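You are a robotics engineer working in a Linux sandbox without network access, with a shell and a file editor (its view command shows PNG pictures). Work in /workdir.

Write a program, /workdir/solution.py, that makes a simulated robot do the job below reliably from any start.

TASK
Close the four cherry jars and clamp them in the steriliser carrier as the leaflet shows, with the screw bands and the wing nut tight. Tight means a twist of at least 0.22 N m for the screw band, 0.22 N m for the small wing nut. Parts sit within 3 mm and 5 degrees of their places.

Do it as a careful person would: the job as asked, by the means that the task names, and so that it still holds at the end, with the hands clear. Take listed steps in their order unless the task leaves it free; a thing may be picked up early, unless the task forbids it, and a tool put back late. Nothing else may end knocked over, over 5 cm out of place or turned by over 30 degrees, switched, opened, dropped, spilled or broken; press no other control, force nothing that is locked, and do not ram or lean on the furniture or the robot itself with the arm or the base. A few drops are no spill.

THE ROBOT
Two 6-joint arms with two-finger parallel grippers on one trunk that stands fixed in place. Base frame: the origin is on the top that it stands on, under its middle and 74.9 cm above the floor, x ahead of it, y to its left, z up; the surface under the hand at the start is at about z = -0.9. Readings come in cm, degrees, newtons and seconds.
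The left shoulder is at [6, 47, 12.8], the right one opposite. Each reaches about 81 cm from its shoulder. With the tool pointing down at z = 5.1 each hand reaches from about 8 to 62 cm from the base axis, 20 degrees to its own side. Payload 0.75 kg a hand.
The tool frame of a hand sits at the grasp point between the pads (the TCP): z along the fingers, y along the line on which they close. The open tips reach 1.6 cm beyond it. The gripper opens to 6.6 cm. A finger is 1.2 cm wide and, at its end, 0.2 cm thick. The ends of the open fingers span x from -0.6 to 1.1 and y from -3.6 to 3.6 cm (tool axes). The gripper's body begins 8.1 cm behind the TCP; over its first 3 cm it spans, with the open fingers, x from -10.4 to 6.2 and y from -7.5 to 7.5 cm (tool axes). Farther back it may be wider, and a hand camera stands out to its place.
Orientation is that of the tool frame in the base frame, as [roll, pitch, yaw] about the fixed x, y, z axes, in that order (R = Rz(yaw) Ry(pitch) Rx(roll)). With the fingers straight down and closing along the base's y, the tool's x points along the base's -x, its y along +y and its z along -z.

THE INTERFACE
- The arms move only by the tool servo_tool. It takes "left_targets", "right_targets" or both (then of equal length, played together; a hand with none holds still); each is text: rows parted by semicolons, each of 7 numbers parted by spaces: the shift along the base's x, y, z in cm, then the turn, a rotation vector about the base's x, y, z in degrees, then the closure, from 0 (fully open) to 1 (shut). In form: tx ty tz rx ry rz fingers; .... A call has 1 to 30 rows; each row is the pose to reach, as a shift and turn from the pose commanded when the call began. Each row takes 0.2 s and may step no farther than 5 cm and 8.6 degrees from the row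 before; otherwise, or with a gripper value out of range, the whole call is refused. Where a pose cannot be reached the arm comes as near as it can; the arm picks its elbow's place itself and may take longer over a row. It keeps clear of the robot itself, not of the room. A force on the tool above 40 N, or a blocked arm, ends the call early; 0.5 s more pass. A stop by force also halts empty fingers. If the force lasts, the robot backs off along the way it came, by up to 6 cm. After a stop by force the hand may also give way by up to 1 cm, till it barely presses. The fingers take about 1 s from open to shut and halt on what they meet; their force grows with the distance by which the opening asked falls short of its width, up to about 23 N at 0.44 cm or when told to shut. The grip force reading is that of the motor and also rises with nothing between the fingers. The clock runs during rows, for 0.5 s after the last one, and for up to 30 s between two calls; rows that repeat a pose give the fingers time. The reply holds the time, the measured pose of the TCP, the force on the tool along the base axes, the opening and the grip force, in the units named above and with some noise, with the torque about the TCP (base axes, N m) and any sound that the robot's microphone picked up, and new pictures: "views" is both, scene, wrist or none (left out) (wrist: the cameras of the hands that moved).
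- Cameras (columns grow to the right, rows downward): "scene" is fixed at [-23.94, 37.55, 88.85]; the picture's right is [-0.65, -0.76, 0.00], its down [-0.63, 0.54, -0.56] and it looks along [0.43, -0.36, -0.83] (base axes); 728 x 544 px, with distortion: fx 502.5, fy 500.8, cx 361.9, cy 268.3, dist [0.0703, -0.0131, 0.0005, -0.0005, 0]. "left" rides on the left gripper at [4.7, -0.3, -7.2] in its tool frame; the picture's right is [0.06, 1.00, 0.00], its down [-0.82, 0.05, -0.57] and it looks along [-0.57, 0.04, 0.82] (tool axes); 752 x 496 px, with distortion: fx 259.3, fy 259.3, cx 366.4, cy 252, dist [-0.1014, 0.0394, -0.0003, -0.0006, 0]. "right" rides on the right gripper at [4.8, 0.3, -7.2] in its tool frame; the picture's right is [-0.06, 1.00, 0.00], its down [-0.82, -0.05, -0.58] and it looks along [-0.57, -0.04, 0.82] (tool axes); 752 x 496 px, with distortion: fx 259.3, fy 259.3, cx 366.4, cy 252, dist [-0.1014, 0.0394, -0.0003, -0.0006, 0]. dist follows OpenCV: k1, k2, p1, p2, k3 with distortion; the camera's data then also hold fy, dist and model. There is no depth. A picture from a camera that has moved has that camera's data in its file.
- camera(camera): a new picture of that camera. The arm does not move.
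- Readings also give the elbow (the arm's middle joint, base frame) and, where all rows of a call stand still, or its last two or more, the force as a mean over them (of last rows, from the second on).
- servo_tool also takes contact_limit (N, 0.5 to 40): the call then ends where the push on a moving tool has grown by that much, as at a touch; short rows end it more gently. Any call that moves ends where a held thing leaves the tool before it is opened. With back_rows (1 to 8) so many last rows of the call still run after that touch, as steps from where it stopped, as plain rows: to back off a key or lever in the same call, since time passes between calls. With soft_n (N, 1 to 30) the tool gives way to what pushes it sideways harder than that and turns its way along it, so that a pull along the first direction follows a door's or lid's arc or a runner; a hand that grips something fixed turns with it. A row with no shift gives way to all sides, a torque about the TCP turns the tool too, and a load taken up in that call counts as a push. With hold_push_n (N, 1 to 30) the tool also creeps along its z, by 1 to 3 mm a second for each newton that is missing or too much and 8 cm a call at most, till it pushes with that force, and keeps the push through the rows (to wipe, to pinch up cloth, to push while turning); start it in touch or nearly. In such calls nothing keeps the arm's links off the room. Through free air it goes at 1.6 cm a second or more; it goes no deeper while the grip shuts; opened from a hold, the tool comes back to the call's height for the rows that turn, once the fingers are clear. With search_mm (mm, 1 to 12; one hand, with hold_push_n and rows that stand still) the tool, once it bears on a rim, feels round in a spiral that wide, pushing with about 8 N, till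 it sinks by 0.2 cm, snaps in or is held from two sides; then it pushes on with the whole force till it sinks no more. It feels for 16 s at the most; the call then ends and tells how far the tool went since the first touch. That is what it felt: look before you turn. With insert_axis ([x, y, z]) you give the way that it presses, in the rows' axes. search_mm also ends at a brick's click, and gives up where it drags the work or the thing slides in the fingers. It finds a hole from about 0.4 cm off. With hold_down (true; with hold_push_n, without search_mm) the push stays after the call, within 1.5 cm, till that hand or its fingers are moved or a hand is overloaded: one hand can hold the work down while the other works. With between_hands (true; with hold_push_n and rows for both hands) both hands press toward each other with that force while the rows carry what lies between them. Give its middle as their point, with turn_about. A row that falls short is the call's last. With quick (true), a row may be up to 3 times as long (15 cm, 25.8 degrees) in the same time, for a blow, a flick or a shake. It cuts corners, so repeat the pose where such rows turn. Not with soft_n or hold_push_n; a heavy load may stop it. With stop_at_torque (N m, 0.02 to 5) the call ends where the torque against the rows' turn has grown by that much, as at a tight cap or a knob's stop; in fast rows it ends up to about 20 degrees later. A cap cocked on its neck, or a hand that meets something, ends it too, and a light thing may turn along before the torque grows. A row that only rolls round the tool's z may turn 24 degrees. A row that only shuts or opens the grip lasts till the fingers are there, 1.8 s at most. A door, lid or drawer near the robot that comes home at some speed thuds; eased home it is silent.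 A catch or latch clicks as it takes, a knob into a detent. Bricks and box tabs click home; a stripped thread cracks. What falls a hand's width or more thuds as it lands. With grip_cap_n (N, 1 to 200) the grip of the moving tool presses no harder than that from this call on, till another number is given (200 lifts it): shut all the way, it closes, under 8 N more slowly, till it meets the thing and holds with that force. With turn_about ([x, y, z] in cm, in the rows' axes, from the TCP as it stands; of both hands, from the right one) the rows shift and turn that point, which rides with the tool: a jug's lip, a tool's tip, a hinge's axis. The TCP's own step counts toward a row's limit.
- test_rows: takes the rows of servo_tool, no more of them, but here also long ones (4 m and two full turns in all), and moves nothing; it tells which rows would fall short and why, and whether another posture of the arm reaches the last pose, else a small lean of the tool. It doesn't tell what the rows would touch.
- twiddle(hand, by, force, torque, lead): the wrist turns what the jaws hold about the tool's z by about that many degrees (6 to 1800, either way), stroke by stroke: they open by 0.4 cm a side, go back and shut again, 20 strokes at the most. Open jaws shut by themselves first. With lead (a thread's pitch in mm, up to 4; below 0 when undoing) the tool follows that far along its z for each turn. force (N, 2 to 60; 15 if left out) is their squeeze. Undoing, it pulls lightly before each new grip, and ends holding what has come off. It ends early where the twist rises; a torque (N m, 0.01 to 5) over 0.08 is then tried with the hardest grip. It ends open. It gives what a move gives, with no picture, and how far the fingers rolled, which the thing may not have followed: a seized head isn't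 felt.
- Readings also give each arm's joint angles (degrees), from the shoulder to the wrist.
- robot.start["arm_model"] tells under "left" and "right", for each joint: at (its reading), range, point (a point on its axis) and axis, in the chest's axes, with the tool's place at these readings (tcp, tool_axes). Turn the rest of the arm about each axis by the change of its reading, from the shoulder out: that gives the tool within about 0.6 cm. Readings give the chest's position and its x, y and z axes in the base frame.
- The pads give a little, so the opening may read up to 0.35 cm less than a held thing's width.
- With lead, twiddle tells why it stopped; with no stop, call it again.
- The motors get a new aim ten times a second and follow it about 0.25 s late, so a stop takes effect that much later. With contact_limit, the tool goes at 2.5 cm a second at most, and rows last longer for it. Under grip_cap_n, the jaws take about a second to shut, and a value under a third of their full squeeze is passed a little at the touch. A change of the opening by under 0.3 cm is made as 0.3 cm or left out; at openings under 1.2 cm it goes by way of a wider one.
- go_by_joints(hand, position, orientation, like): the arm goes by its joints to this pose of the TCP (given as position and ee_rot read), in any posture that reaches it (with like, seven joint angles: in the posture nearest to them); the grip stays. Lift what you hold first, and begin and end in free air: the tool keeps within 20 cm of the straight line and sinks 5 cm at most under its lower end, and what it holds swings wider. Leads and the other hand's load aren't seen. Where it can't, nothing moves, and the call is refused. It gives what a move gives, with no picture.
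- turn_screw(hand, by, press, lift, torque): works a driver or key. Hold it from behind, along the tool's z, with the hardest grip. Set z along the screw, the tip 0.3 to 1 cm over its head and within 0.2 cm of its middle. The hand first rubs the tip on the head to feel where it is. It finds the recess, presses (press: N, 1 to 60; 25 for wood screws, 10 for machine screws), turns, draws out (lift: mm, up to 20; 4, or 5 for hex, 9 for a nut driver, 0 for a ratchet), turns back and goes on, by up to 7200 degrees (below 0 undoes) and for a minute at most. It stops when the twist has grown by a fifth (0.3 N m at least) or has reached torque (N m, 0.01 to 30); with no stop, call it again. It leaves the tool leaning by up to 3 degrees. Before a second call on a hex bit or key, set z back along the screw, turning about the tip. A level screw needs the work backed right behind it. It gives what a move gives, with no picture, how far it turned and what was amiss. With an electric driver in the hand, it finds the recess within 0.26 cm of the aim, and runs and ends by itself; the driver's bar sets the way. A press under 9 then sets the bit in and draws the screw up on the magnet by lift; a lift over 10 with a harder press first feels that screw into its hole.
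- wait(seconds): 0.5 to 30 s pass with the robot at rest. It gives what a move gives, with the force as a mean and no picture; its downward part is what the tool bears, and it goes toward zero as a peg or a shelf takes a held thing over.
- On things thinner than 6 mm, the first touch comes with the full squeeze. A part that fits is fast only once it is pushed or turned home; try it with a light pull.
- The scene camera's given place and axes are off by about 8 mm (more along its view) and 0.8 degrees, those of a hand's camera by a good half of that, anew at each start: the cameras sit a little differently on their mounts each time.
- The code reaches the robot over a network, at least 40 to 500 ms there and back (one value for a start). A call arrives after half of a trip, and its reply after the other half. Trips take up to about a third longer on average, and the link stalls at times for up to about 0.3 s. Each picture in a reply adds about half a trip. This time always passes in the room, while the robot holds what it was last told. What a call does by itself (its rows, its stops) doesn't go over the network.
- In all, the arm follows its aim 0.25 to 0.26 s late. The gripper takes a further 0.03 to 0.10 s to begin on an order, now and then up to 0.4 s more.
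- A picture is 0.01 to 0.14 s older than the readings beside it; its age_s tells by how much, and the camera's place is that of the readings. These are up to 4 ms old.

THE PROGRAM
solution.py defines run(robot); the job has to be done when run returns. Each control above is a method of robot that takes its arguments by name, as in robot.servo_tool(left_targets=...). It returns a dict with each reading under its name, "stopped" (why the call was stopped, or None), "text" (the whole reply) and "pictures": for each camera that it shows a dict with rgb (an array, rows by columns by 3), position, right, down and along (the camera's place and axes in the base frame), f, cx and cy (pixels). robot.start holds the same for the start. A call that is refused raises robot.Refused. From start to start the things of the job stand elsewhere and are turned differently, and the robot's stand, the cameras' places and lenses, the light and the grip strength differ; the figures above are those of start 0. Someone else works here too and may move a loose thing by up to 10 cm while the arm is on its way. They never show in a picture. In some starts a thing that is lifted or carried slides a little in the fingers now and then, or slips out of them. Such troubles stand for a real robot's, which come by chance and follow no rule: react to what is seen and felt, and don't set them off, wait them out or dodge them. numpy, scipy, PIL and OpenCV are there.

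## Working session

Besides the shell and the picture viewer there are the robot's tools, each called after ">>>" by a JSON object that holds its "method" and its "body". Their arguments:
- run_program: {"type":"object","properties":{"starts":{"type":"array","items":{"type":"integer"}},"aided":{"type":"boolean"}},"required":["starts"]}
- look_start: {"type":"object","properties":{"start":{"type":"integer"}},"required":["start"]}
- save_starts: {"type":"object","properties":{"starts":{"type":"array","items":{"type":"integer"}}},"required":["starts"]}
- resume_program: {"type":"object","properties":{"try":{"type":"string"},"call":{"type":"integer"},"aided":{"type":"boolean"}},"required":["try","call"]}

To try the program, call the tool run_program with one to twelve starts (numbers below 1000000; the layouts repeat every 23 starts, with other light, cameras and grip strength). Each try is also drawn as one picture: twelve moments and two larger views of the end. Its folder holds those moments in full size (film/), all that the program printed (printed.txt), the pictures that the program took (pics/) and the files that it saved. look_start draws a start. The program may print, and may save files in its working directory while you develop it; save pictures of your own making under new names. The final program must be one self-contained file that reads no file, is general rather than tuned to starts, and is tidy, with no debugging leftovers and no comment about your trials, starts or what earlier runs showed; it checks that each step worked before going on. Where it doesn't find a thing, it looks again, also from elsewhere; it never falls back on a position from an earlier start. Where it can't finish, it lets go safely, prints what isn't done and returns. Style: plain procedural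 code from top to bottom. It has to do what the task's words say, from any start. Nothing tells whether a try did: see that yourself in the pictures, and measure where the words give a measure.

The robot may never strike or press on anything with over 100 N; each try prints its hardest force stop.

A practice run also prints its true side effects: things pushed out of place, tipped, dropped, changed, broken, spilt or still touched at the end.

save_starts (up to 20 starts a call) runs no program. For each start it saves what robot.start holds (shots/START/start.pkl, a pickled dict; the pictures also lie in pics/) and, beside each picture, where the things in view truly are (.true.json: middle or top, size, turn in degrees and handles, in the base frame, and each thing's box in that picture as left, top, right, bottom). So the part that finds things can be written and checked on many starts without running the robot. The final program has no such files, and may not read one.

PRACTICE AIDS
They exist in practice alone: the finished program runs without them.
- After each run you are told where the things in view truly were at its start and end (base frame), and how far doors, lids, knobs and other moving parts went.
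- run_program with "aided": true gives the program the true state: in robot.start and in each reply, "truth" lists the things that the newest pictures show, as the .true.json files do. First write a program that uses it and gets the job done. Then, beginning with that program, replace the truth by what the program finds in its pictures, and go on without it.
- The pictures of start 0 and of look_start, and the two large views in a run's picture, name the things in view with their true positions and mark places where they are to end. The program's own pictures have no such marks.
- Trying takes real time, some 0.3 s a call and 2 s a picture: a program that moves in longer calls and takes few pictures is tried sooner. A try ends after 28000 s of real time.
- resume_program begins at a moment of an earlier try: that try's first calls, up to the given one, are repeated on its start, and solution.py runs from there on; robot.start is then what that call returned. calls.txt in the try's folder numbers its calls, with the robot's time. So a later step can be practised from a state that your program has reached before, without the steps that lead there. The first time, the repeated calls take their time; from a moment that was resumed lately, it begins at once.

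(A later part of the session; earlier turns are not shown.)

```bash
cd /workdir && sed -n 1,420p src/p4_task.py
```

```text
# ---------------------------------------------------------------- looking round

# Where the left hand looks from (x, y, z, heading) and at (x, y); the right hand mirrors it.
LOOKOUTS = [(20, 6, 30, -70, 21, 0), (10, 22, 30, -70, 8, 18), (25, 22, 30, -50, 26, 20),
            (36, 12, 28, -40, 46, 4), (42, 30, 30, -30, 48, 28), (28, 42, 30, -60, 28, 42)]
# Views of the carrier: distance toward the shoulder, sideways and up, and the hand's roll.
CARRIER_VIEWS = [(3, 0, 18, 0), (7, -6, 18, -70), (4, 0, 17, -140), (18, 10, 16, -10), (6, 7, 22, 70), (10, 0, 20, 140)]
TABLE_CORNERS = (-12, -55), (84, 60)
LEAST_SCORE = {"jar": 0.3, "stopper": 0.55, "band": 0.2, "cross": 0.45, "nut": 0.3, "leaflet": 0.3}


def scan(cell, arm):
    """Pictures of an arm's side of the table; each round turns the hand another way."""
    make_room(cell, arm)
    side, views = SIDE[arm["hand"]], []
    for x, y, z, heading, at_x, at_y in LOOKOUTS:
        heading += (0, 60, -40)[cell["rounds"] % 3]
        travel(cell, arm, tool_pose((x, y * side, z), heading * side, np.array([at_x - x, (at_y - y) * side, -z])))
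        views.append(look(arm))
    return views


def circle_carrier(cell, arm, centre):
    side, views = SIDE[arm["hand"]], []
    outward = bearing(centre - SHOULDER[arm["hand"]])
    for back, aside, up, roll in CARRIER_VIEWS:
        for farther in range(20):
            offset = direction(outward) * -(back + farther) + direction(outward + 90) * aside * side + Z * up
            goal = tool_pose(centre + offset, outward + roll * side, -offset)
            if reachable(arm, goal):
                travel(cell, arm, goal)
                views.append(dict(look(arm), aimed=True))
                break
    return views


def list_parts(cell, views):
    """Note the loose parts that the views show, clear of the robot, the carrier and the leaflet."""
    cell["loose"] = []
    for kind in ("leaflet", "stopper", "cross", "jar", "band", "nut"):
        posts = posts_of(cell)
        wanted = len(SEATS.get(kind, [None])) - sum(part["kind"] == kind for part in cell["placed"])
        found = [{"kind": kind, "pose": pose} for score, pose in spot(kind, views, *TABLE_CORNERS, cell["table"])
                 if score > LEAST_SCORE[kind] and (norm(posts[:, :2] - pose[:2, 3], axis=1) - posts[:, 2]).min() > 0.5
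                 and sum(name == kind and norm(place - pose[:3, 3]) < 3 for name, place in cell["mistaken"]) < 2]
        cell["loose"] += found[:wanted]
    cell["rounds"] += 1


def survey(cell):
    list_parts(cell, [view for arm in cell["arms"] for view in scan(cell, arm)])


def get_bearings(cell):
    """Find the carrier, calibrate both arms on it and find the parts."""
    for _ in range(3):
        views, carrier = [], None
        for arm in cell["arms"]:
            seen = scan(cell, arm)
            note_wood(arm, seen)
            found = [entry for view in seen for entry in spot("carrier", [view], (0, -40), (60, 40), cell["table"])[:1]]
            if found:
                carrier = max(found, key=lambda entry: entry[0])[1]
                views += seen + circle_carrier(cell, arm, carrier[:3, 3])
        carrier = None if carrier is None else calibrate(cell["arms"], views, carrier)
        if carrier is not None:
            cell.update(carrier=carrier, table=carrier[2, 3])
            list_parts(cell, views)
            return
        cell["rounds"] += 1
    raise RuntimeError("the carrier was not found")


def find_assembly(cell, view, others=()):
    """The carrier's pose as this view shows it, or None."""
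    pose, share, _ = fit(view, assembly(cell), [0.3, 0.3, 0.05, 0.1, 0.1, 2], others)
    if share < 0.4:
        return None
    cell["carrier"] = frame((*pose[:2, 3], cell["table"]), Z * bearing(pose[:, 0]))
    return pose


# ---------------------------------------------------------------- planning grips

# Where the parts end, in the carrier's frame; a band and the nut on the start of their thread.
SEATS = {"jar": [frame((x, y, 0.8)) for x, y in WELLS], "stopper": [frame((x, y, 7.4)) for x, y in WELLS],
         "band": [frame((x, y, 7.6)) for x, y in WELLS], "cross": [frame(Z * 9.3, Z * 45)], "nut": [frame(Z * 12.2)]}
# How each is held: the height and width of the pinch and its place along the tool's x, the turns of
# the hand to the part, the turn after which the grip repeats, and how deep the part goes into its seat.
GRIPS = {
    "jar": {"height": 4.9, "widths": [5.5], "forward": 0.25, "twists": [0], "period": 15, "depth": 1.6},
    "stopper": {"height": 1.1, "widths": [4.8], "forward": 0.25, "twists": [0], "period": 15, "depth": 0.6},
    "band": {"height": 1.15, "widths": [5.65], "forward": 0.25, "twists": [0], "period": 15, "depth": 1.0},
    "cross": {"height": 1.35, "widths": [2.3], "forward": 0.25, "twists": [45, 20, 70], "period": 90, "depth": 3.2},
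    "nut": {"height": 0.9, "widths": [1.7, 5.3], "forward": 0.15, "twists": [-22, 22, 0, 90], "period": 180, "depth": 0.3},
}
LEANS = (0, 8, -8, 16, 24, -16, 32, -24, 40)
HOVER = 3.2


def grip_of(kind, lean, twist, forward):
    """The tool's pose in the frame of the part that it holds."""
    return (frame(Z * GRIPS[kind]["height"], Z * twist) @ frame(rotation=Y * (180 - lean)) @ frame((-forward, 0, -1.0)))


def best_turn(arm, pose, grip, period, rise, posts, roll=0):
    """Of the part's like turns, the one with the most room for the hand, as (merit, pose)."""
    best = (-np.inf, pose)
    for yaw in range(0, 360, period):
        turned = pose @ frame(rotation=Z * yaw)
        tool = turned @ grip
        if reachable(arm, moved(tool, Z * rise)) and reachable(arm, tool):
            room, joints = clearance(tool, posts), joints_for(arm, tool)
            merit = min(room, 1.5) - 0.002 * abs(joints[5] - roll) - 0.03 * max(42 - joints[2], 0)
            if room > 0.3 and merit > best[0]:
                best = (merit, turned)
    return best


def plan_route(cell, part, target, seated=True):
    """The best way for one hand to take a part to a target pose; its merit is -inf if there is none."""
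    kind, spec = part["kind"], GRIPS[part["kind"]]
    screwed_at_once = seated and kind == "nut"
    rest = dict(cell, loose=[other for other in cell["loose"] if other is not part])
    around_part, around_target = posts_of(rest, part["pose"][:3, 3]), posts_of(rest, target[:3, 3])
    best = {"merit": -np.inf}
    for lean in [0] if screwed_at_once else LEANS:
        for rank, twist in enumerate(spec["twists"]):
            cost = 0.04 * abs(lean) + 0.2 * rank
            for arm in cell["arms"] if best["merit"] < 3 - cost else []:
                grip = grip_of(kind, lean, twist, spec["forward"])
                taking, start = best_turn(arm, part["pose"], grip, spec["period"], HOVER, around_part)
                giving, end = best_turn(arm, target, grip, 90 if seated and kind == "cross" else 15,
                                        spec["depth"] + 1, around_target, -90 * screwed_at_once)
                if taking + giving - cost > best["merit"]:
                    best = {"merit": taking + giving - cost, "arm": arm, "part": part, "grip": grip, "from": start, "to": end}
    return best


def plan_relay(cell, part, target):
    """A route to a free place on the table from which the part can go on to its target."""
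    posts = posts_of(dict(cell, loose=[other for other in cell["loose"] if other is not part]))
    size = max(np.hypot(x, y) + radius for x, y, _, radius, _, _ in SHAPES[part["kind"]]["solids"])
    places = [np.array([x, y, cell["table"]]) for x in range(10, 50, 2) for y in range(-30, 31, 2)]
    places = [place for place in places if (norm(posts[:, :2] - place[:2], axis=1) - posts[:, 2]).min() > size + 1.5]
    for place in sorted(places, key=lambda place: max(norm(place - shoulder) for shoulder in SHOULDER.values()))[:40]:
        route = plan_route(cell, part, frame(place), seated=False)
        if route["merit"] > -np.inf and plan_route(cell, dict(part, pose=route["to"]), target)["merit"] > -np.inf:
            return route
    return None


# ---------------------------------------------------------------- picking and placing

def holds(arm, kind):
    return arm["closure"] == 1 and any(abs(reading(arm, "grip_width") - width) < 0.45 for width in GRIPS[kind]["widths"])


def level(pose):
    return frame(pose[:3, 3], Z * bearing(pose[:, 0]))


def rise(arm, height):
    here = tool_of(arm)
    move_freely(arm, upright_path(arm, here, here[2, 3], here[2, 3] + height)[1:], pace=1.5)


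def close_in(cell, arm, kind, pose, grip, view, others):
    """Bring the open fingers round a part that the view shows, and shut them on it."""
    for height in (HOVER, 0, None):
        pose, share, _ = fit(view, [{"kind": kind, "pose": pose}], [0.5, 0.5, 0.1, 0.1, 0.1, 6], others, search=20)
        if share < 0.4:
            return False
        goal = moved(level(pose) @ grip, Z * (height or 0))
        if height:
            move_freely(arm, upright_path(arm, goal, max(tool_of(arm)[2, 3], goal[2, 3]), goal[2, 3]), pace=3)
        elif norm(goal[:2, 3] - tool_of(arm)[:2, 3]) > 0.2:
            settle(arm, moved(goal, Z * (tool_of(arm)[2, 3] - goal[2, 3])), upright=0.5)
        if not height and not settle(arm, goal, sideways=0.12):
            return False
        if height is not None:
            view = look(arm)
    shut(arm)
    return holds(arm, kind)


def pick(cell, route):
    """Take a loose part off the table. Returns whether the hand holds it."""
    arm, part, pose = route["arm"], route["part"], route["from"]
    kind, place = part["kind"], pose[:3, 3]
    cell["loose"] = [other for other in cell["loose"] if other is not part]
    make_room(cell, arm)
    travel(cell, arm, moved(pose @ route["grip"], Z * 13))
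    view = look(arm)
    found = [seen for score, seen in spot(kind, [view], place - 14, place + 14, cell["table"])
             if score > LEAST_SCORE[kind] and norm(seen[:3, 3] - place) < 3]
    if not found:
        cell["mistaken"].append((kind, place))
        return False
    if close_in(cell, arm, kind, nearest_turn(found[0], pose, GRIPS[kind]["period"]), route["grip"], view, cell["loose"]):
        rise(arm, 2)
    if not holds(arm, kind):
        let_go(arm)
    return holds(arm, kind)


def in_hand(arm, kind, grip, view):
    """The held part as the view shows it, or None."""
    tool = tool_of(arm)
    pose, share, _ = fit(view, [{"kind": kind, "pose": tool @ inv(grip)}], [0.2, 0.1, 0.2, 0.5, 1.5, 3],
                         search=20, axes=tool[:3, :3])
    return {"kind": kind, "pose": pose} if share > 0.4 and holds(arm, kind) else None


def miss_of(arm, goal, foot):
    return apply(tool_of(arm), foot) - apply(goal, foot)


def dab(arm, goal, foot, depth, offsets):
    """Dab the held part on its seat, at each of the offsets in turn. Returns whether it went in."""
    settle(arm, moved(goal, Z * (depth + 0.9)), foot, upright=0.3)
    bias, rim = miss_of(arm, goal, foot), depth - 0.1
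    above, below = tool_of(arm), moved(tool_of(arm), Z * (depth - 0.65 - bias[2]))
    for offset, following in zip(offsets, np.roll(offsets, -1, 0)):
        move(arm, [joints_for(arm, below) + wrist_nudge(arm, foot, offset - bias)], pace=0.3)
        miss = miss_of(arm, goal, foot)
        if miss[2] < rim - 0.2 or arm["reply"]["stopped"]:
            return not arm["reply"]["stopped"]
        bias, rim = bias + 0.6 * (miss - offset), max(rim, min(miss[2], depth + 0.25))
        move(arm, [joints_for(arm, above) + wrist_nudge(arm, foot, following - bias)], pace=1)
    return False


def lower(arm, goal, foot):
    """Lower the held part in short steps and press it home. Returns how far above the goal it stays."""
    gap = miss_of(arm, goal, foot)[2]
    while not arm["reply"]["stopped"]:
        if gap > 0.15:
            move(arm, [joints_for(arm, moved(tool_of(arm), -Z * min(gap + 0.1, 0.9)))], pace=0.3)
        if gap - miss_of(arm, goal, foot)[2] < 0.15:
            play(arm, np.linspace(arm["aim"], pressing(arm, 8), 4))
        before, gap = gap, miss_of(arm, goal, foot)[2]
        if before - gap < 0.1 or gap < -0.3:
            break
    return gap


def set_down(cell, route, pose):
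    """Stand the part on the table if the hand still holds it, and let go. Returns whether it stands there."""
    arm, grip, kind = route["arm"], route["grip"], route["part"]["kind"]
    if holds(arm, kind):
        travel(cell, arm, moved(pose @ grip, Z * 2), grip[2, 3])
    arrived = holds(arm, kind)
    if arrived:
        held = in_hand(arm, kind, grip, look(arm))
        if held:
            grip = inv(held["pose"]) @ tool_of(arm)
        settle(arm, moved(pose @ grip, Z * 0.6), sideways=0.3, upright=0.3)
        lower(arm, pose @ grip, inv(grip)[:3, 3])
        cell["loose"].append({"kind": kind, "pose": pose})
    let_go(arm)
    return arrived


def insert(cell, arm, kind, grip, seat):
    """Put the held part, which hovers over its seat, into it. Returns whether it went in."""
    depth, dabs = GRIPS[kind]["depth"], np.arange(36)
    spiral = direction(137.5 * dabs) * 0.03 * np.sqrt(np.maximum(dabs - 2, 0))[:, None]
    for offsets in np.split(spiral, 12):
        view = look(arm)
        held = in_hand(arm, kind, grip, view)
        carrier = find_assembly(cell, view, [held]) if held else None
        if carrier is None:
            return False
        grip = inv(held["pose"]) @ tool_of(arm)
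        target = carrier @ seat
        goal, foot = (target if kind == "cross" else nearest_turn(target, held["pose"], 1)) @ grip, inv(grip)[:3, 3]
        if kind == "nut":
            offsets = np.vstack([0.5 * X, offsets])     # it sinks so little that the rod's top has to be felt first
        if dab(arm, goal, foot, depth, offsets) and holds(arm, kind):
            if lower(arm, goal, foot) < 0.3:
                return True
            rise(arm, depth + 1 - miss_of(arm, goal, foot)[2])
    return False


def inspect(cell, arm, kind, seat):
    """Where a part that should be on that seat is, in the carrier's frame, or None."""
    for attempt in range(3):
        if attempt:
            rise(arm, 2)
        view = look(arm)
        carrier = find_assembly(cell, view, [{"kind": kind, "pose": cell["carrier"] @ seat}])
        if carrier is not None:
            guesses = [carrier @ seat @ frame(rotation=Z * yaw) for yaw in (range(0, 180, 10) if kind == "nut" else [0])]
            pose, share, _ = max((fit(view, [{"kind": kind, "pose": guess}], [0.2, 0.2, 0.2, 1, 1, 5], assembly(cell))
                                  for guess in guesses), key=lambda result: result[1])
            if share > 0.4:
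                return nearest_turn(inv(carrier) @ pose, seat, 180)
    return None


def sits_on(seen, seat):
    if seen is None:
        return False
    miss = difference(seen, seat)
    return norm(miss[:2]) < 0.45 and abs(miss[2]) < 0.5 and norm(miss[3:5]) < 5


# ---------------------------------------------------------------- screwing

# The turn of one stroke, the height of the part's foot when home, the push (N) while it runs down
# and at most while it is tightened, and the twist (N m) to aim for.
THREADS = {"band": {"stroke": 110, "home": 7.0, "push": (7, 22), "twist": 0.34},
           "nut": {"stroke": 180, "home": 11.5, "push": (4, 7), "twist": 0.4}}
SNUG, TIGHT = 0.1, 0.26


def plan_strokes(cell, kind, pose):
    """The arm and the part's turn with which a stroke has the most room."""
    grip, posts, best = grip_of(kind, 0, GRIPS[kind]["twists"][0], 0), posts_of(cell, pose[:3, 3]), (-np.inf, None, None)
    sweep = np.linspace(0, 110, 8)
    for arm in cell["arms"]:
        for yaw in range(0, 360, 5 if kind == "band" else 180):
            start = pose @ frame(rotation=Z * yaw)
            roll = joints_for(arm, start @ grip)[5]
            if reachable(arm, moved(start @ grip, Z * 0.5)) and roll + sweep[-1] < HIGHEST[5]:
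                room = min(clearance(start @ frame(-0.5 * Z, -Z * turn) @ grip, posts) for turn in sweep)
                merit = min(room, 1.5) - 0.001 * abs(roll + sweep[4]) - 0.02 * norm(tool_of(arm)[:3, 3] - pose[:3, 3])
                merit -= 0.1 * max(42 - joints_for(arm, start @ grip)[2], 0)
                if merit > best[0]:
                    best = (merit, arm, start)
    return best[1], best[2], grip


def turn_by(arm, angle):
    """Roll the tool on clockwise. Returns the torque that it meets then, its own friction included."""
    head_for(arm, arm["aim"] + min(angle, HIGHEST[5] - arm["aim"][5]) * ROLL)
    return reading(arm, "wrist_torque")[2]


def run_down(arm, thread, steps, friction):
    """Turn by a stroke with a light push, in so many steps. Returns whether the part came snug."""
    head_for(arm, pressing(arm, thread["push"][0]))
    for _ in range(steps):
        if turn_by(arm, thread["stroke"] / steps) > friction + SNUG:
            if np.mean([turn_by(arm, 2) for _ in range(3)]) > friction + SNUG:
                return True
    return False


def tighten(arm, thread, friction):
    """Twist on by small steps, bearing down ever harder so that what is below can't turn along.

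    Returns the highest twist that three steps in a row have shown.
    """
    twists, best, height = [0, 0], 0, tool_of(arm)[2, 3]
    for step, aim in enumerate(np.linspace(*(pressing(arm, push) for push in thread["push"]), 20)):
        head_for(arm, aim + 2.5 * step * ROLL)
        twists.append(reading(arm, "wrist_torque")[2] - friction)
        best = max(best, np.mean(twists[-3:]))
        if best > thread["twist"] or tool_of(arm)[2, 3] < height - 0.4 or (step > 8 and best < SNUG) or arm["reply"]["stopped"]:
            break
    return best


def screw_home(cell, kind, seat):
    """Run a band or the nut down its thread by strokes and tighten it. Returns where it sits then."""
    thread, frictions, twists, snug = THREADS[kind], [0.07], [], False
    arm, pose, grip = plan_strokes(cell, kind, cell["carrier"] @ level(seat))
    if arm is None:
        raise RuntimeError(f"no hand can turn the {kind}")
    make_room(cell, arm)
    over = moved(pose @ grip, Z * HOVER)
    if norm(tool_of(arm)[:3, 3] - over[:3, 3]) > 3:
        travel(cell, arm, over)
    move_freely(arm, [within_reach(arm, over)])
    settle(arm, true_tool(arm, within_reach(arm, moved(pose @ grip, Z * 1.7))), Z * 1.6, upright=0.3)
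    seat = inv(cell["carrier"]) @ pose
    for _ in range(30):
        settle(arm, cell["carrier"] @ seat @ grip, sideways=0.2, upright=0.3)
        seen = inspect(cell, arm, kind, seat)
        if not sits_on(seen, seat):
            raise RuntimeError(f"the {kind} has come off its thread")
        seat = level(seen)
        settle(arm, cell["carrier"] @ seat @ grip @ frame(-X * (0.25 if snug else 0.1)), sideways=0.07)
        shut(arm)
        start, gap = arm["joints"][5], seat[2, 3] - thread["home"]
        if snug:
            twists.append(tighten(arm, thread, np.median(frictions)))
            snug = twists[-1] > SNUG
        else:
            snug = run_down(arm, thread, 7 if gap < 0.3 else 1, np.median(frictions))
        turned = arm["joints"][5] - start
        seat = seat @ frame(rotation=-Z * turned)
        let_go(arm)
        settle(arm, cell["carrier"] @ seat @ grip, sideways=0.15, upright=0.3)
        if twists and gap < 0.35 and max(twists) > max(thread["twist"] - 0.02 * (len(twists) - 1), TIGHT):
            rise(arm, HOVER)
            return inspect(cell, arm, kind, seat)
        back = turned if kind == "band" else 180 * round((arm["joints"][5] + 70) / 180)
        if back:
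            seat = seat @ frame(rotation=Z * back)
            move_freely(arm, [arm["joints"] - back * ROLL])
            frictions.append(-reading(arm, "wrist_torque")[2])
    raise RuntimeError(f"the {kind} does not come tight")


# ---------------------------------------------------------------- the job

def empty_seats(cell, kind):
    """The seats that still want such a part, each moved toward the middle of what it goes on."""
    seats = []
    for seat in SEATS[kind]:
        below = [part for part in cell["placed"] if norm(part["seat"][:2, 3] - seat[:2, 3]) < 2]
        if not any(part["kind"] == kind for part in below):
            middles = [seat[:2, 3]] + [part["seat"][:2, 3] for part in below[-1:] * 2 if kind != "nut"]
            seats.append(moved(seat, np.r_[np.mean(middles, 0) - seat[:2, 3], 0]))
```

```bash
cd /workdir && sed -n 420,490p src/p4_task.py && cat src/p1_geometry.py
```

```text
            seats.append(moved(seat, np.r_[np.mean(middles, 0) - seat[:2, 3], 0]))
    return seats


def choose_route(cell, kind, seats):
    """The part and seat to join next, so that the rest stay as easy as may be."""
    parts = [part for part in cell["loose"] if part["kind"] == kind]
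    routes = [[plan_route(cell, part, cell["carrier"] @ seat) for seat in seats] for part in parts]
    merits = np.maximum([[route["merit"] for route in row] for row in routes], -10)
    row, column = max(zip(*linear_sum_assignment(-merits)), key=lambda pair: merits[pair])
    return parts[row], column, routes[row][column]


def install(cell, route, seat):
    """Carry the held part to its seat and fasten it. Returns where it sits then, or None."""
    arm, grip, kind = route["arm"], route["grip"], route["part"]["kind"]
    travel(cell, arm, moved(cell["carrier"] @ seat @ grip, Z * (GRIPS[kind]["depth"] + 1.5)), grip[2, 3])
    if not insert(cell, arm, kind, grip, seat):
        set_down(cell, route, route["from"])
        return None
    if kind == "nut":
        start = arm["joints"][5]
        turn_by(arm, THREADS[kind]["stroke"])
        seat = seat @ frame(rotation=Z * (start - arm["joints"][5]))
    let_go(arm)
    rise(arm, HOVER)
    seen = inspect(cell, arm, kind, seat)
    if not sits_on(seen, seat):
        return None
    return screw_home(cell, kind, seen) if kind in THREADS else seen


def fit_all(cell, kind):
    """Put every part of one kind in its place."""
    setbacks = 0
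    while seats := empty_seats(cell, kind):
        if setbacks > 5:
            raise RuntimeError(f"a {kind} could not be put in its place")
        if any(part["kind"] == kind for part in cell["loose"]):
            part, index, route = choose_route(cell, kind, seats)
            if route["merit"] == -np.inf:
                route = plan_relay(cell, part, cell["carrier"] @ seats[index])
                if route and pick(cell, route) and set_down(cell, route, route["to"]):
                    setbacks += 0.5
                    continue
            elif pick(cell, route):
                seat = install(cell, route, inv(cell["carrier"]) @ route["to"])
                if seat is not None:
                    cell["placed"].append({"kind": kind, "seat": level(seat)})
                    setbacks = 0
                    continue
        setbacks += 1
        survey(cell)


def run(robot):
    cell = {"arms": [new_arm(robot, hand) for hand in ("right", "left")], "table": -0.5,
            "loose": [], "placed": [], "mistaken": [], "rounds": 0}
    try:
        get_bearings(cell)
        for kind in SEATS:
            fit_all(cell, kind)
        print("Done: the jars are closed and clamped.")
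    except (RuntimeError, robot.Refused) as error:
        missing = [f"{len(empty_seats(cell, kind))} x {kind}" for kind in SEATS if empty_seats(cell, kind)]
        print(f"Not done, as {error}. Still to be fitted:", ", ".join(missing))
    for arm in cell["arms"]:
        let_go(arm)
        park(cell, arm)
"""Close four cherry jars and clamp them in the steriliser carrier. Units: cm, degrees, newtons."""
import cv2
import numpy as np
from numpy.linalg import inv, norm
from scipy.optimize import least_squares, linear_sum_assignment
from scipy.signal import correlate
from scipy.spatial.transform import Rotation

X, Y, Z = np.eye(3)
ZERO = np.zeros(3)

# The robot.
SIDE = {"left": 1, "right": -1}
SHOULDER = {"left": np.array([6, 47, 12.8]), "right": np.array([6, -47, 12.8])}
UPPER_ARM, FOREARM, HAND = 30.594, 30.0, 20.0
LINKS = ((Z, 0), (Y, UPPER_ARM), (Y, FOREARM), (Z, 0), (Y, HAND), (Z, 0))


# ---------------------------------------------------------------- frames and arm kinematics

def frame(position=ZERO, rotation=ZERO):
    """A 4 x 4 pose from a position and a rotation vector."""
    pose = np.eye(4)
    pose[:3, :3] = cv2.Rodrigues(np.radians(np.asarray(rotation, float)))[0]
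    pose[:3, 3] = position
    return pose


def apply(pose, points):
    return np.asarray(points) @ pose[:3, :3].T + pose[:3, 3]


def difference(pose, base):
    """The shift and turn, in the outer axes, that lead from base to pose."""
    turn = Rotation.from_matrix(pose[:3, :3] @ base[:3, :3].T).as_rotvec(degrees=True)
    return np.r_[pose[:3, 3] - base[:3, 3], turn]


def moved(pose, shift=ZERO, turn=ZERO):
    """The pose shifted, and turned about its own origin, in the outer axes."""
    result = frame(rotation=turn) @ pose
    result[:3, 3] = pose[:3, 3] + shift
    return result


def wrap(angle, period=360):
    return (angle + period / 2) % period - period / 2


def bearing(vector):
    return np.degrees(np.arctan2(vector[1], vector[0]))


def direction(angle):
    angle = np.radians(angle)
    return np.stack([np.cos(angle), np.sin(angle), 0 * angle], -1)


def forward(hand, joints):
    pose = frame(SHOULDER[hand])
    for (axis, length), angle in zip(LINKS, joints):
        pose = pose @ frame(rotation=axis * angle)
        pose[:3, 3] += length * pose[:3, 2]
    return pose


def inverse(hand, pose):
    """Joint angles for a tool pose, elbow up; beyond its reach the arm comes out stretched."""
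    wrist = pose[:3, 3] - HAND * pose[:3, 2] - SHOULDER[hand]
    elbow = np.arccos(min((wrist @ wrist - UPPER_ARM ** 2 - FOREARM ** 2) / (2 * UPPER_ARM * FOREARM), 1))
    shoulder = (np.arctan2(norm(wrist[:2]), wrist[2])
                - np.arctan2(FOREARM * np.sin(elbow), UPPER_ARM + FOREARM * np.cos(elbow)))
    swing = np.arctan2(wrist[1], wrist[0])
    rest = Rotation.from_euler("ZY", [swing, shoulder + elbow]).inv() * Rotation.from_matrix(pose[:3, :3])
    return np.degrees(np.r_[swing, shoulder, elbow, rest.as_euler("ZYZ")])


def tool_pose(position, heading, along=-Z):
    """A tool pose with the fingers along a direction and the camera looking toward a heading."""
    axis = np.cross(-Z, along)
    lean = np.degrees(np.arctan2(norm(axis), -along[2]))
    return frame(position, axis * lean / max(norm(axis), 1e-9)) @ frame(rotation=Z * heading) @ frame(rotation=Y * 180)


def true_tool(arm, joints):
    """Where the tool really is at these read joint angles."""
    return arm["base"] @ forward(arm["hand"], joints + arm["offsets"])


def joints_for(arm, pose):
    """The read joint angles at which the tool really is at this pose."""
    return inverse(arm["hand"], inv(arm["base"]) @ pose) - arm["offsets"]


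def read_tool(reply, hand):
    return frame(reply[hand + "_position"],
                 Rotation.from_euler("xyz", reply[hand + "_ee_rot"], degrees=True).as_rotvec(degrees=True))


def read_mount(reply, hand):
    """The hand camera's given pose in the tool frame."""
    picture = reply["pictures"][hand]
    axes = Rotation.from_matrix(np.array([picture["right"], picture["down"], picture["along"]]).T)
    return inv(read_tool(reply, hand)) @ frame(picture["position"], axes.as_rotvec(degrees=True))
```

```bash
cd /workdir && cat src/p2_vision.py
```

```text
# ---------------------------------------------------------------- the parts

# A finger's outline in the tool frame, with y counted from its pad.
FINGER = np.array([[-0.25, 0, 1.6], [0.8, 0, 1.6], [0.8, 0.2, 1.6], [1.9, 2.2, -3.4],
                   [2.15, 4.3, -4.0], [1.5, 4.3, -8.0], [-2.2, 0, -8.0]])
WELLS = [(4.2, 4.2), (-4.2, 4.2), (-4.2, -4.2), (4.2, -4.2)]


def spokes(corners, count):
    """The lines along a chain of corners, repeated evenly round z."""
    chains = [apply(frame(rotation=Z * 360 * k / count), corners) for k in range(count)]
    return [line for chain in chains for line in zip(chain, chain[1:])]


# Each shape stands on its foot. Its edges are rings (x, y, radius, z, side that shows: 1 near,
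# -1 far, 0 both), walls (radius, z from, z to) and lines; its solids are tubes (x, y, inner and
# outer radius, z from, z to). It is sought by its edges at one level and by its tone.
SHAPES = {
    "carrier": {
        "rings": [(0, 0, 9.725, 0.7, 0)] + [(x, y, r, 2.38, side) for x, y in WELLS for r, side in ((2.885, -1), (3.195, 1))],
        "walls": [(0.4, 3, 12.3)], "lines": [],
        "solids": [(0, 0, 0, 9.7, 0, 0.68), (0, 0, 0, 0.39, 0, 12.5)] + [(x, y, 2.89, 3.19, 0, 2.38) for x, y in WELLS],
        "level": 2.38, "yaws": range(0, 90, 4), "tone": "pale"},
    "jar": {
        "rings": [(0, 0, 2.8, 0.1, 1), (0, 0, 2.5, 7.2, 0)], "walls": [(2.8, 0.5, 5.2)], "lines": [],
        "solids": [(0, 0, 0, 2.78, 0, 5.5), (0, 0, 2.2, 2.48, 5.5, 7.2)],
        "level": 3.0, "yaws": [0], "tone": "red"},
    "stopper": {
        "rings": [(0, 0, 2.49, 1.18, -1), (0, 0, 2.49, 1.05, 1)], "walls": [], "lines": [],
        "solids": [(0, 0, 0, 2.48, 0.6, 1.18), (0, 0, 0, 1.55, 0, 1.9)],
        "level": 1.15, "yaws": [0], "tone": "pale"},
    "band": {
        "rings": [(0, 0, 2.83, 1.65, 0), (0, 0, 1.83, 1.65, 0)], "walls": [], "lines": [],
        "solids": [(0, 0, 1.84, 2.82, 1.5, 1.65), (0, 0, 2.6, 2.82, 0, 1.65)],
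        "level": 1.65, "yaws": [0], "tone": "gold"},
    "cross": {
        "rings": [(0, 0, 1.205, 2.2, 0), (0, 0, 0.445, 2.2, 0)], "walls": [],
        "lines": spokes([(1.2, 1.08, 0.35), (7.2, 1.08, 0.35), (7.2, -1.08, 0.35), (1.2, -1.08, 0.35)], 4),
        "solids": [(0, 0, 0, 1.19, 0, 2.2)] + [(*direction(a)[:2] * r, 0, 1.06, 0, 0.34)
                                               for a in (0, 90, 180, 270) for r in (1.7, 2.8, 3.9, 5.0, 6.1)],
        "level": 0.35, "yaws": range(0, 90, 4), "tone": "pale"},
    "nut": {
        "rings": [(0, 0, 0.905, 1.4, -1), (0, 0, 0.905, 0, 1), (0, 0, 0.425, 1.4, 0)], "walls": [(0.905, 0.1, 1.4)],
        "lines": [line for y in (-0.26, 0.26) for line in spokes([(1.0, y, 1.33), (2.3, y, 1.75)], 2)],
        "solids": [(0, 0, 0, 0.89, 0, 1.4)] + [(x, 0, 0, 0.25, 0.3, 1.3) for x in (-2.4, -2, -1.6, -1.2, 1.2, 1.6, 2, 2.4)],
        "level": 1.3, "yaws": range(0, 180, 10), "tone": "dark"},
    "leaflet": {
        "rings": [], "walls": [], "lines": spokes([(0, -20, 0), (0, 20, 0)], 1),
        "solids": [(x, y, 0, r, 0, top) for y in np.linspace(-20, 20, 21)
                   for x, r, top in ((1.2, 1.3, 5), (3.2, 1.5, 10), (5.2, 1.7, 17), (8.5, 2.5, 27), (15, 5, 27))],
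        "level": 0.0, "yaws": range(-24, 25, 2), "tone": "pale"},
}


def edges_of(kind, eye):
    """Points and tangents along the edges of a shape, as an eye in the shape's frame sees them."""
    shape = SHAPES[kind]
    points, tangents, lines = [], [], list(shape["lines"])
    for x, y, radius, z, side in shape["rings"]:
        outward = direction(np.linspace(0, 360, int(24 + 12 * radius), endpoint=False))
        ring = outward * radius + (x, y, z)
        shows = ((eye - ring) * outward).sum(1) * side >= 0
        points.append(ring[shows])
        tangents.append(np.cross(Z, outward[shows]))
    for radius, low, high in shape["walls"]:
        if norm(eye[:2]) > radius:
            for side in (-1, 1):
                foot = radius * direction(bearing(eye) + side * np.degrees(np.arccos(radius / norm(eye[:2]))))
                lines.append((foot + low * Z, foot + high * Z))
    for start, end in lines:
        run = np.linspace(start, end, int(norm(end - start) / 0.25) + 3)[1:-1]
        points.append(run)
        tangents.append(np.tile((end - start) / norm(end - start), (len(run), 1)))
    return np.vstack(points), np.vstack(tangents)


def hidden(points, eye, parts):
    """Which points are covered, for that eye, by the solids of the parts."""
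    covered = np.zeros(len(points), bool)
    for part in parts:
        inward = inv(part["pose"])
        sight = apply(inward, eye) - apply(inward, points) + 1e-9
        start = apply(inward, points) + 0.08 * sight / norm(sight, axis=1, keepdims=True)
        for x, y, inner, outer, low, high in SHAPES[part["kind"]]["solids"]:
            enter, leave = np.clip(np.sort((np.array([[low], [high]]) - start[:, 2]) / sight[:, 2], axis=0), 0, 1)
            offset, across = start[:, :2] - (x, y), sight[:, :2]
            closest = np.clip(-(offset * across).sum(1) / (across ** 2).sum(1), enter, leave)
            radii = norm(offset + np.array([enter, closest, leave])[..., None] * across, axis=2)
            covered |= (leave > enter) & (radii[1] < outer) & (radii.max(0) > inner)
    return covered


# ---------------------------------------------------------------- measuring in pictures

def make_view(arm, reply):
    picture = reply["pictures"][arm["hand"]]
    return {"arm": arm, "lens": {key: picture[key] for key in ("f", "fy", "cx", "cy", "dist")},
            "image": cv2.GaussianBlur(picture["rgb"].astype(np.float32), (0, 0), 0.6),
            "joints": inverse(arm["hand"], read_tool(reply, arm["hand"])),
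            "opening": reply[arm["hand"] + "_grip_width"]}


def camera_of(view):
    return true_tool(view["arm"], view["joints"]) @ view["arm"]["mount"]


def project(view, camera, points):
    lens = view["lens"]
    local = apply(inv(camera), points)
    depth = np.maximum(local[..., 2], 0.05)
    x, y = local[..., 0] / depth, local[..., 1] / depth
    k1, k2, p1, p2, k3 = lens["dist"]
    r2 = np.minimum(x * x + y * y, 4.5)
    scale = 1 + r2 * (k1 + r2 * (k2 + r2 * k3))
    return np.stack([lens["cx"] + lens["f"] * (x * scale + 2 * p1 * x * y + p2 * (r2 + 2 * x * x)),
                     lens["cy"] + lens["fy"] * (y * scale + 2 * p2 * x * y + p1 * (r2 + 2 * y * y))], -1)


def sample(image, pixels, how=cv2.INTER_LINEAR):
    pixels = np.clip(pixels, -1e4, 1e4).astype(np.float32)
    return cv2.remap(image, pixels[..., 0], pixels[..., 1], how, borderMode=cv2.BORDER_REPLICATE)


def clear_of_fingers(view):
    """A mask of the pixels that show neither a finger nor the picture's border."""
    mask = np.zeros(view["image"].shape[:2], np.uint8)
    mask[4:-4, 4:-4] = 1
    for side in (-1, 1):
        corners = (FINGER + Y * view["opening"] / 2) * (1, side, 1)
        outline = np.vstack([np.linspace(a, b, 6) for a, b in zip(corners, np.roll(corners, -1, 0))])
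        polygon = [np.clip(project(view, view["arm"]["mount"], outline), -1e4, 1e4).round().astype(np.int32)]
        cv2.fillPoly(mask, polygon, 0)
        cv2.polylines(mask, polygon, True, 0, 9)
    return mask


def visible_edges(view, parts, others=()):
    """The parts' edge points that show in a view, with their pixels and the edges' normals there."""
    camera = camera_of(view)
    points, ahead = [], []
    for part in parts:
        edge, tangents = edges_of(part["kind"], apply(inv(part["pose"]), camera[:3, 3]))
        points.append(apply(part["pose"], edge))
        ahead.append(apply(part["pose"], edge + 0.01 * tangents))
    points = np.vstack(points)
    pixels = project(view, camera, points)
    normals = (project(view, camera, np.vstack(ahead)) - pixels)[:, ::-1] * (1, -1)
    normals /= norm(normals, axis=1, keepdims=True) + 1e-12
    shows = sample(clear_of_fingers(view), pixels[None], cv2.INTER_NEAREST)[0] > 0
    shows &= ~hidden(points, camera[:3, 3], [*parts, *others])
    return points[shows], pixels[shows], normals[shows]


def seek_edges(view, pixels, normals, reach):
    """How far along each normal the likeliest edge lies, in pixels, and how clear it is (0 to 1)."""
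    steps = np.arange(-reach - 1.5, reach + 1.51, 0.5)
    line = pixels[:, None] + steps[:, None] * normals[:, None]
    along = normals[:, None, ::-1] * (1, -1)
    profile = np.mean([sample(view["image"], line + k * along, cv2.INTER_CUBIC) for k in (-1.5, 0, 1.5)], 0)
    slope = np.sqrt(((profile[:, 2:] - profile[:, :-2]) ** 2).mean(2))
    before, here, after, steps = slope[:, :-2], slope[:, 1:-1], slope[:, 2:], steps[2:-2]
    peak = (here >= before) & (here > after) & (here > 2.0)
    best = np.arange(len(pixels)), (peak * np.sqrt(here) * np.exp(-1.4 * (steps / reach) ** 2)).argmax(1)
    fine = 0.25 * (before - after)[best] / np.minimum((before + after - 2 * here)[best], -1e-6)
    return (steps[best[1]] + fine) * peak[best], np.minimum(here[best] / 10, 1) * peak[best]


def best_shift(view, pixels, normals, search):
    """The shift of the whole outline, in pixels, that lays it on the most edges."""
    shifts = np.mgrid[-search:search + 1, -search:search + 1].reshape(2, -1).T
    across, along = (sample(cv2.Scharr(view["image"], -1, *order) / 32, shifts[:, None] + pixels)
                     for order in ((1, 0), (0, 1)))
    slope = ((across + 1j * along) * (normals @ (1, -1j))[:, None])
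    match = (slope ** 2).real.mean(2) / ((abs(slope) ** 2).mean(2) + 3.0 ** 2)
    return shifts[(match.mean(1) - 0.1 * (norm(shifts, axis=1) / search) ** 2).argmax()]


def fit(view, parts, spread, others=(), search=12, reaches=(5, 4, 3, 2, 2), axes=np.eye(3)):
    """Move the parts as one onto their edges in a view.

    spread tells how far off the first part may be, in three shifts and turns along the axes. Returns
    that part's pose, the share of the edges that was found, and the fit's information matrix.
    """
    start = parts[0]["pose"]
    pose, camera = start, camera_of(view)
    axes = np.kron(np.eye(2), axes)
    prior = axes @ np.diag(np.asarray(spread, float) ** -2) @ axes.T
    for turn, reach in enumerate(reaches):
        placed = [dict(part, pose=pose @ inv(start) @ part["pose"]) for part in parts]
        points, pixels, normals = visible_edges(view, placed, others)
        if len(points) < 12:
            return start, 0.0, prior
        if turn == 0:
            offsets, clarity = normals @ best_shift(view, pixels, normals, search), 0.05
        else:
            offsets, clarity = seek_edges(view, pixels, normals, reach)
        rates = ((project(view, camera, points[:, None] + 0.01 * np.eye(3)) - pixels[:, None]) * normals[:, None]).sum(2) / 0.01
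        rates = np.c_[rates, np.radians(np.cross(points - pose[:3, 3], rates))]
        step = np.zeros(6)
        for width in reach * np.array([1, 0.6, 0.4, 0.3, 0.25]):
            weighted = rates.T * clarity / (1 + ((offsets - rates @ step) / width) ** 2)
            information = weighted @ rates + prior
            step = np.linalg.solve(information, weighted @ offsets - prior @ difference(pose, start))
        pose = moved(pose, step[:3], step[3:])
    return pose, np.mean((clarity > 0.3) & (abs(offsets - rates @ step) < 1)), information


# ---------------------------------------------------------------- finding parts on the table

CELL = 0.2


def table_map(views, low, high, height):
    """The views seen from straight above at one height: a grid, its edge directions and its tones."""
    xs, ys = np.meshgrid(np.arange(low[0], high[0], CELL), np.arange(low[1], high[1], CELL))
    grid = np.stack([xs, ys, np.full_like(xs, height)], -1)
    total, sums = np.full(xs.shape, 0.02), 0
    for view in views:
        camera = camera_of(view)
        pixels = project(view, camera, grid)
        shows = cv2.erode(sample(clear_of_fingers(view), pixels, cv2.INTER_NEAREST), np.ones((3, 3)))
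        weight = shows * ((camera[2, 3] - height) / norm(grid - camera[:3, 3], axis=2)) ** 4
        flat = np.log(cv2.GaussianBlur(sample(view["image"], pixels), (0, 0), 0.7) + 10)
        slope = (cv2.Scharr(flat, -1, 1, 0) + 1j * cv2.Scharr(flat, -1, 0, 1)) / 32
        edge = (slope ** 2).mean(2) / ((abs(slope) ** 2).mean(2) + 0.035 ** 2)
        red, green, blue = np.moveaxis(flat - view["arm"]["wood"], 2, 0)
        pale = np.clip((blue - red - 0.1) / 0.2, 0, 1)
        crimson = np.clip((red - green - 0.1) / 0.2, 0, 1)
        dark = np.clip((-red - 0.1) / 0.5, 0, 1) * np.clip((blue - red) / 0.2, 0, 1)
        gold = np.clip((2 * green - red - blue) / 0.15, 0, 1) * (1 - pale)
        sums = sums + weight * np.array([edge, pale, crimson, dark, gold])
        total += weight
    return grid, dict(zip(("edge", "pale", "red", "dark", "gold"), sums / total))


def spot(kind, views, low, high, table):
    """Likely poses of a kind of part on the table between two corners, as (score, pose), best first."""
    shape = SHAPES[kind]
    grid, maps = table_map(views, low, high, table + shape["level"])
    sides = [edges_of(kind, 1e3 * (Z + 0.1 * side * X)) for side in (-1, 1)]
    points, tangents = np.concatenate(sides, axis=1)
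    level = abs(points[:, 2] - shape["level"]) < 0.5
    level &= abs(tangents[:, 2]) < 0.5
    half = int((abs(points[:, :2]).max() + 2.4) / CELL)
    cells = np.dstack(np.meshgrid(*[np.arange(-half, half + 1) * CELL] * 2))
    yaws = np.array(shape["yaws"])
    scores = []
    for yaw in yaws:
        turn = frame(rotation=Z * yaw)
        outline, body = np.zeros(cells.shape[:2], complex), np.zeros(cells.shape[:2], np.uint8)
        column, row, _ = (apply(turn, points[level]) / CELL + half).round().astype(int).T
        np.add.at(outline, (row, column), -(apply(turn, tangents[level]) @ (1, 1j, 0)) ** 2 / max(level.sum(), 1))
        for x, y, inner, outer, _, _ in shape["solids"]:
            radius = norm(cells - apply(turn, (x, y, 0))[:2], axis=2)
            body |= (radius >= inner) & (radius <= outer)
        gap = cv2.distanceTransform(1 - body, cv2.DIST_L2, 3) * CELL
        around = (gap > 0.6) & (gap < 2.3)
        tone = correlate(maps[shape["tone"]].real, body / body.sum() - around / around.sum(), "same", "fft")
        edge = correlate(maps["edge"], outline, "same", "fft").real if level.any() else tone
        scores.append(np.sqrt(np.maximum(edge, 0) * np.maximum(tone, 0)))
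    score, yaw = np.max(scores, 0), yaws[np.argmax(scores, 0)]
    peaks = np.argwhere((score >= cv2.dilate(score, np.ones((35, 35)))) & (score > 0.1))
    found = [(score[r, c], frame((*grid[r, c, :2], table), Z * yaw[r, c])) for r, c in peaks]
    return sorted(found, key=lambda entry: -entry[0])


# ---------------------------------------------------------------- calibration on the empty carrier

# How far off an arm may be: its six joint zeros, the pose of its base and that of its camera.
ARM_SPREAD = np.array([0.8, 0.3, 0.3, 3.0, 1.5, 2.5, 0.4, 0.4, 0.15, 0.35, 0.35, 0.3, 0.3, 0.3, 0.8, 0.35, 0.3, 0.45])


def note_wood(arm, views):
    """Remember the colour of the table as this arm's camera shows it."""
    arm["wood"] = np.log(np.median([view["image"][:200:4, ::4] for view in views], (0, 1, 2)) + 10)


def set_errors(arm, errors):
    shoulder = frame(SHOULDER[arm["hand"]])
    arm["errors"], arm["offsets"] = errors, errors[:6]
    arm["base"] = shoulder @ frame(errors[6:9], errors[9:12]) @ inv(shoulder)
    arm["mount"] = arm["given mount"] @ frame(errors[12:15], errors[15:])


def solve_errors(arms, sightings, carrier):
    """Set the arms' errors so that all sightings agree on one level carrier, and return its pose."""
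    def misfit(values):
        for arm, errors in zip(arms, values[4:].reshape(-1, 18)):
            set_errors(arm, errors * ARM_SPREAD)
        pose = moved(carrier, values[:3], Z * values[3])
        return np.concatenate([values[4:]] + [root @ difference(camera @ inv(camera_of(view)) @ pose, seen)
                                              for view, camera, seen, root in sightings])

    start = np.concatenate([np.zeros(4)] + [arm["errors"] / ARM_SPREAD for arm in arms])
    values = least_squares(misfit, start, loss="soft_l1", f_scale=3, max_nfev=12).x
    misfit(values)
    return moved(carrier, values[:3], Z * values[3])


def sight_carrier(view, guesses, reaches):
    """Fit the empty carrier in a view from the first guess that works, or return None."""
    for guess in guesses:
        part = {"kind": "carrier", "pose": guess}
        pose, share, information = fit(view, [part], [2, 2, 2, 4, 4, 10], reaches=reaches)
        if share > 0.7 and len(visible_edges(view, [dict(part, pose=pose)])[0]) > 130:
            blurred = inv(inv(information) + np.diag([0.02] * 3 + [0.06] * 3) ** 2)
            return view, camera_of(view), pose, np.linalg.cholesky(blurred).T
    return None


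def nearest_turn(pose, like, period):
    """The pose turned about its z by whole periods to come nearest to another."""
    return pose @ frame(rotation=Z * period * round(difference(like, pose)[5] / period))


def calibrate(arms, views, carrier):
    """Work out the errors of both arms from views of the carrier. Returns its pose, or None."""
    for arm in arms:
        sightings = []
        for view in [view for view in views if view["arm"] is arm and view.get("aimed")]:
            centre = carrier[:3, 3]
            guesses = (pose for rise in (0, 1.2, -1.2, 2.4, -2.4)
                       for _, pose in spot("carrier", [view], centre - 18, centre + 18, centre[2] + rise)[:1])
            sighting = sight_carrier(view, (nearest_turn(pose, carrier, 90) for pose in guesses), (10, 10, 8, 6, 4, 3, 2))
            if sighting:
                sightings.append(sighting)
                carrier = solve_errors([arm], sightings, carrier)
        if len(sightings) < 4:
            return None
        arm["carrier"] = carrier
    for _ in range(2):
        sightings = [sight_carrier(view, [view["arm"]["carrier"]], (4, 4, 3, 2)) for view in views]
        carrier = solve_errors(arms, [sighting for sighting in sightings if sighting], carrier)
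        for arm in arms:
            arm["carrier"] = carrier
    return carrier
```

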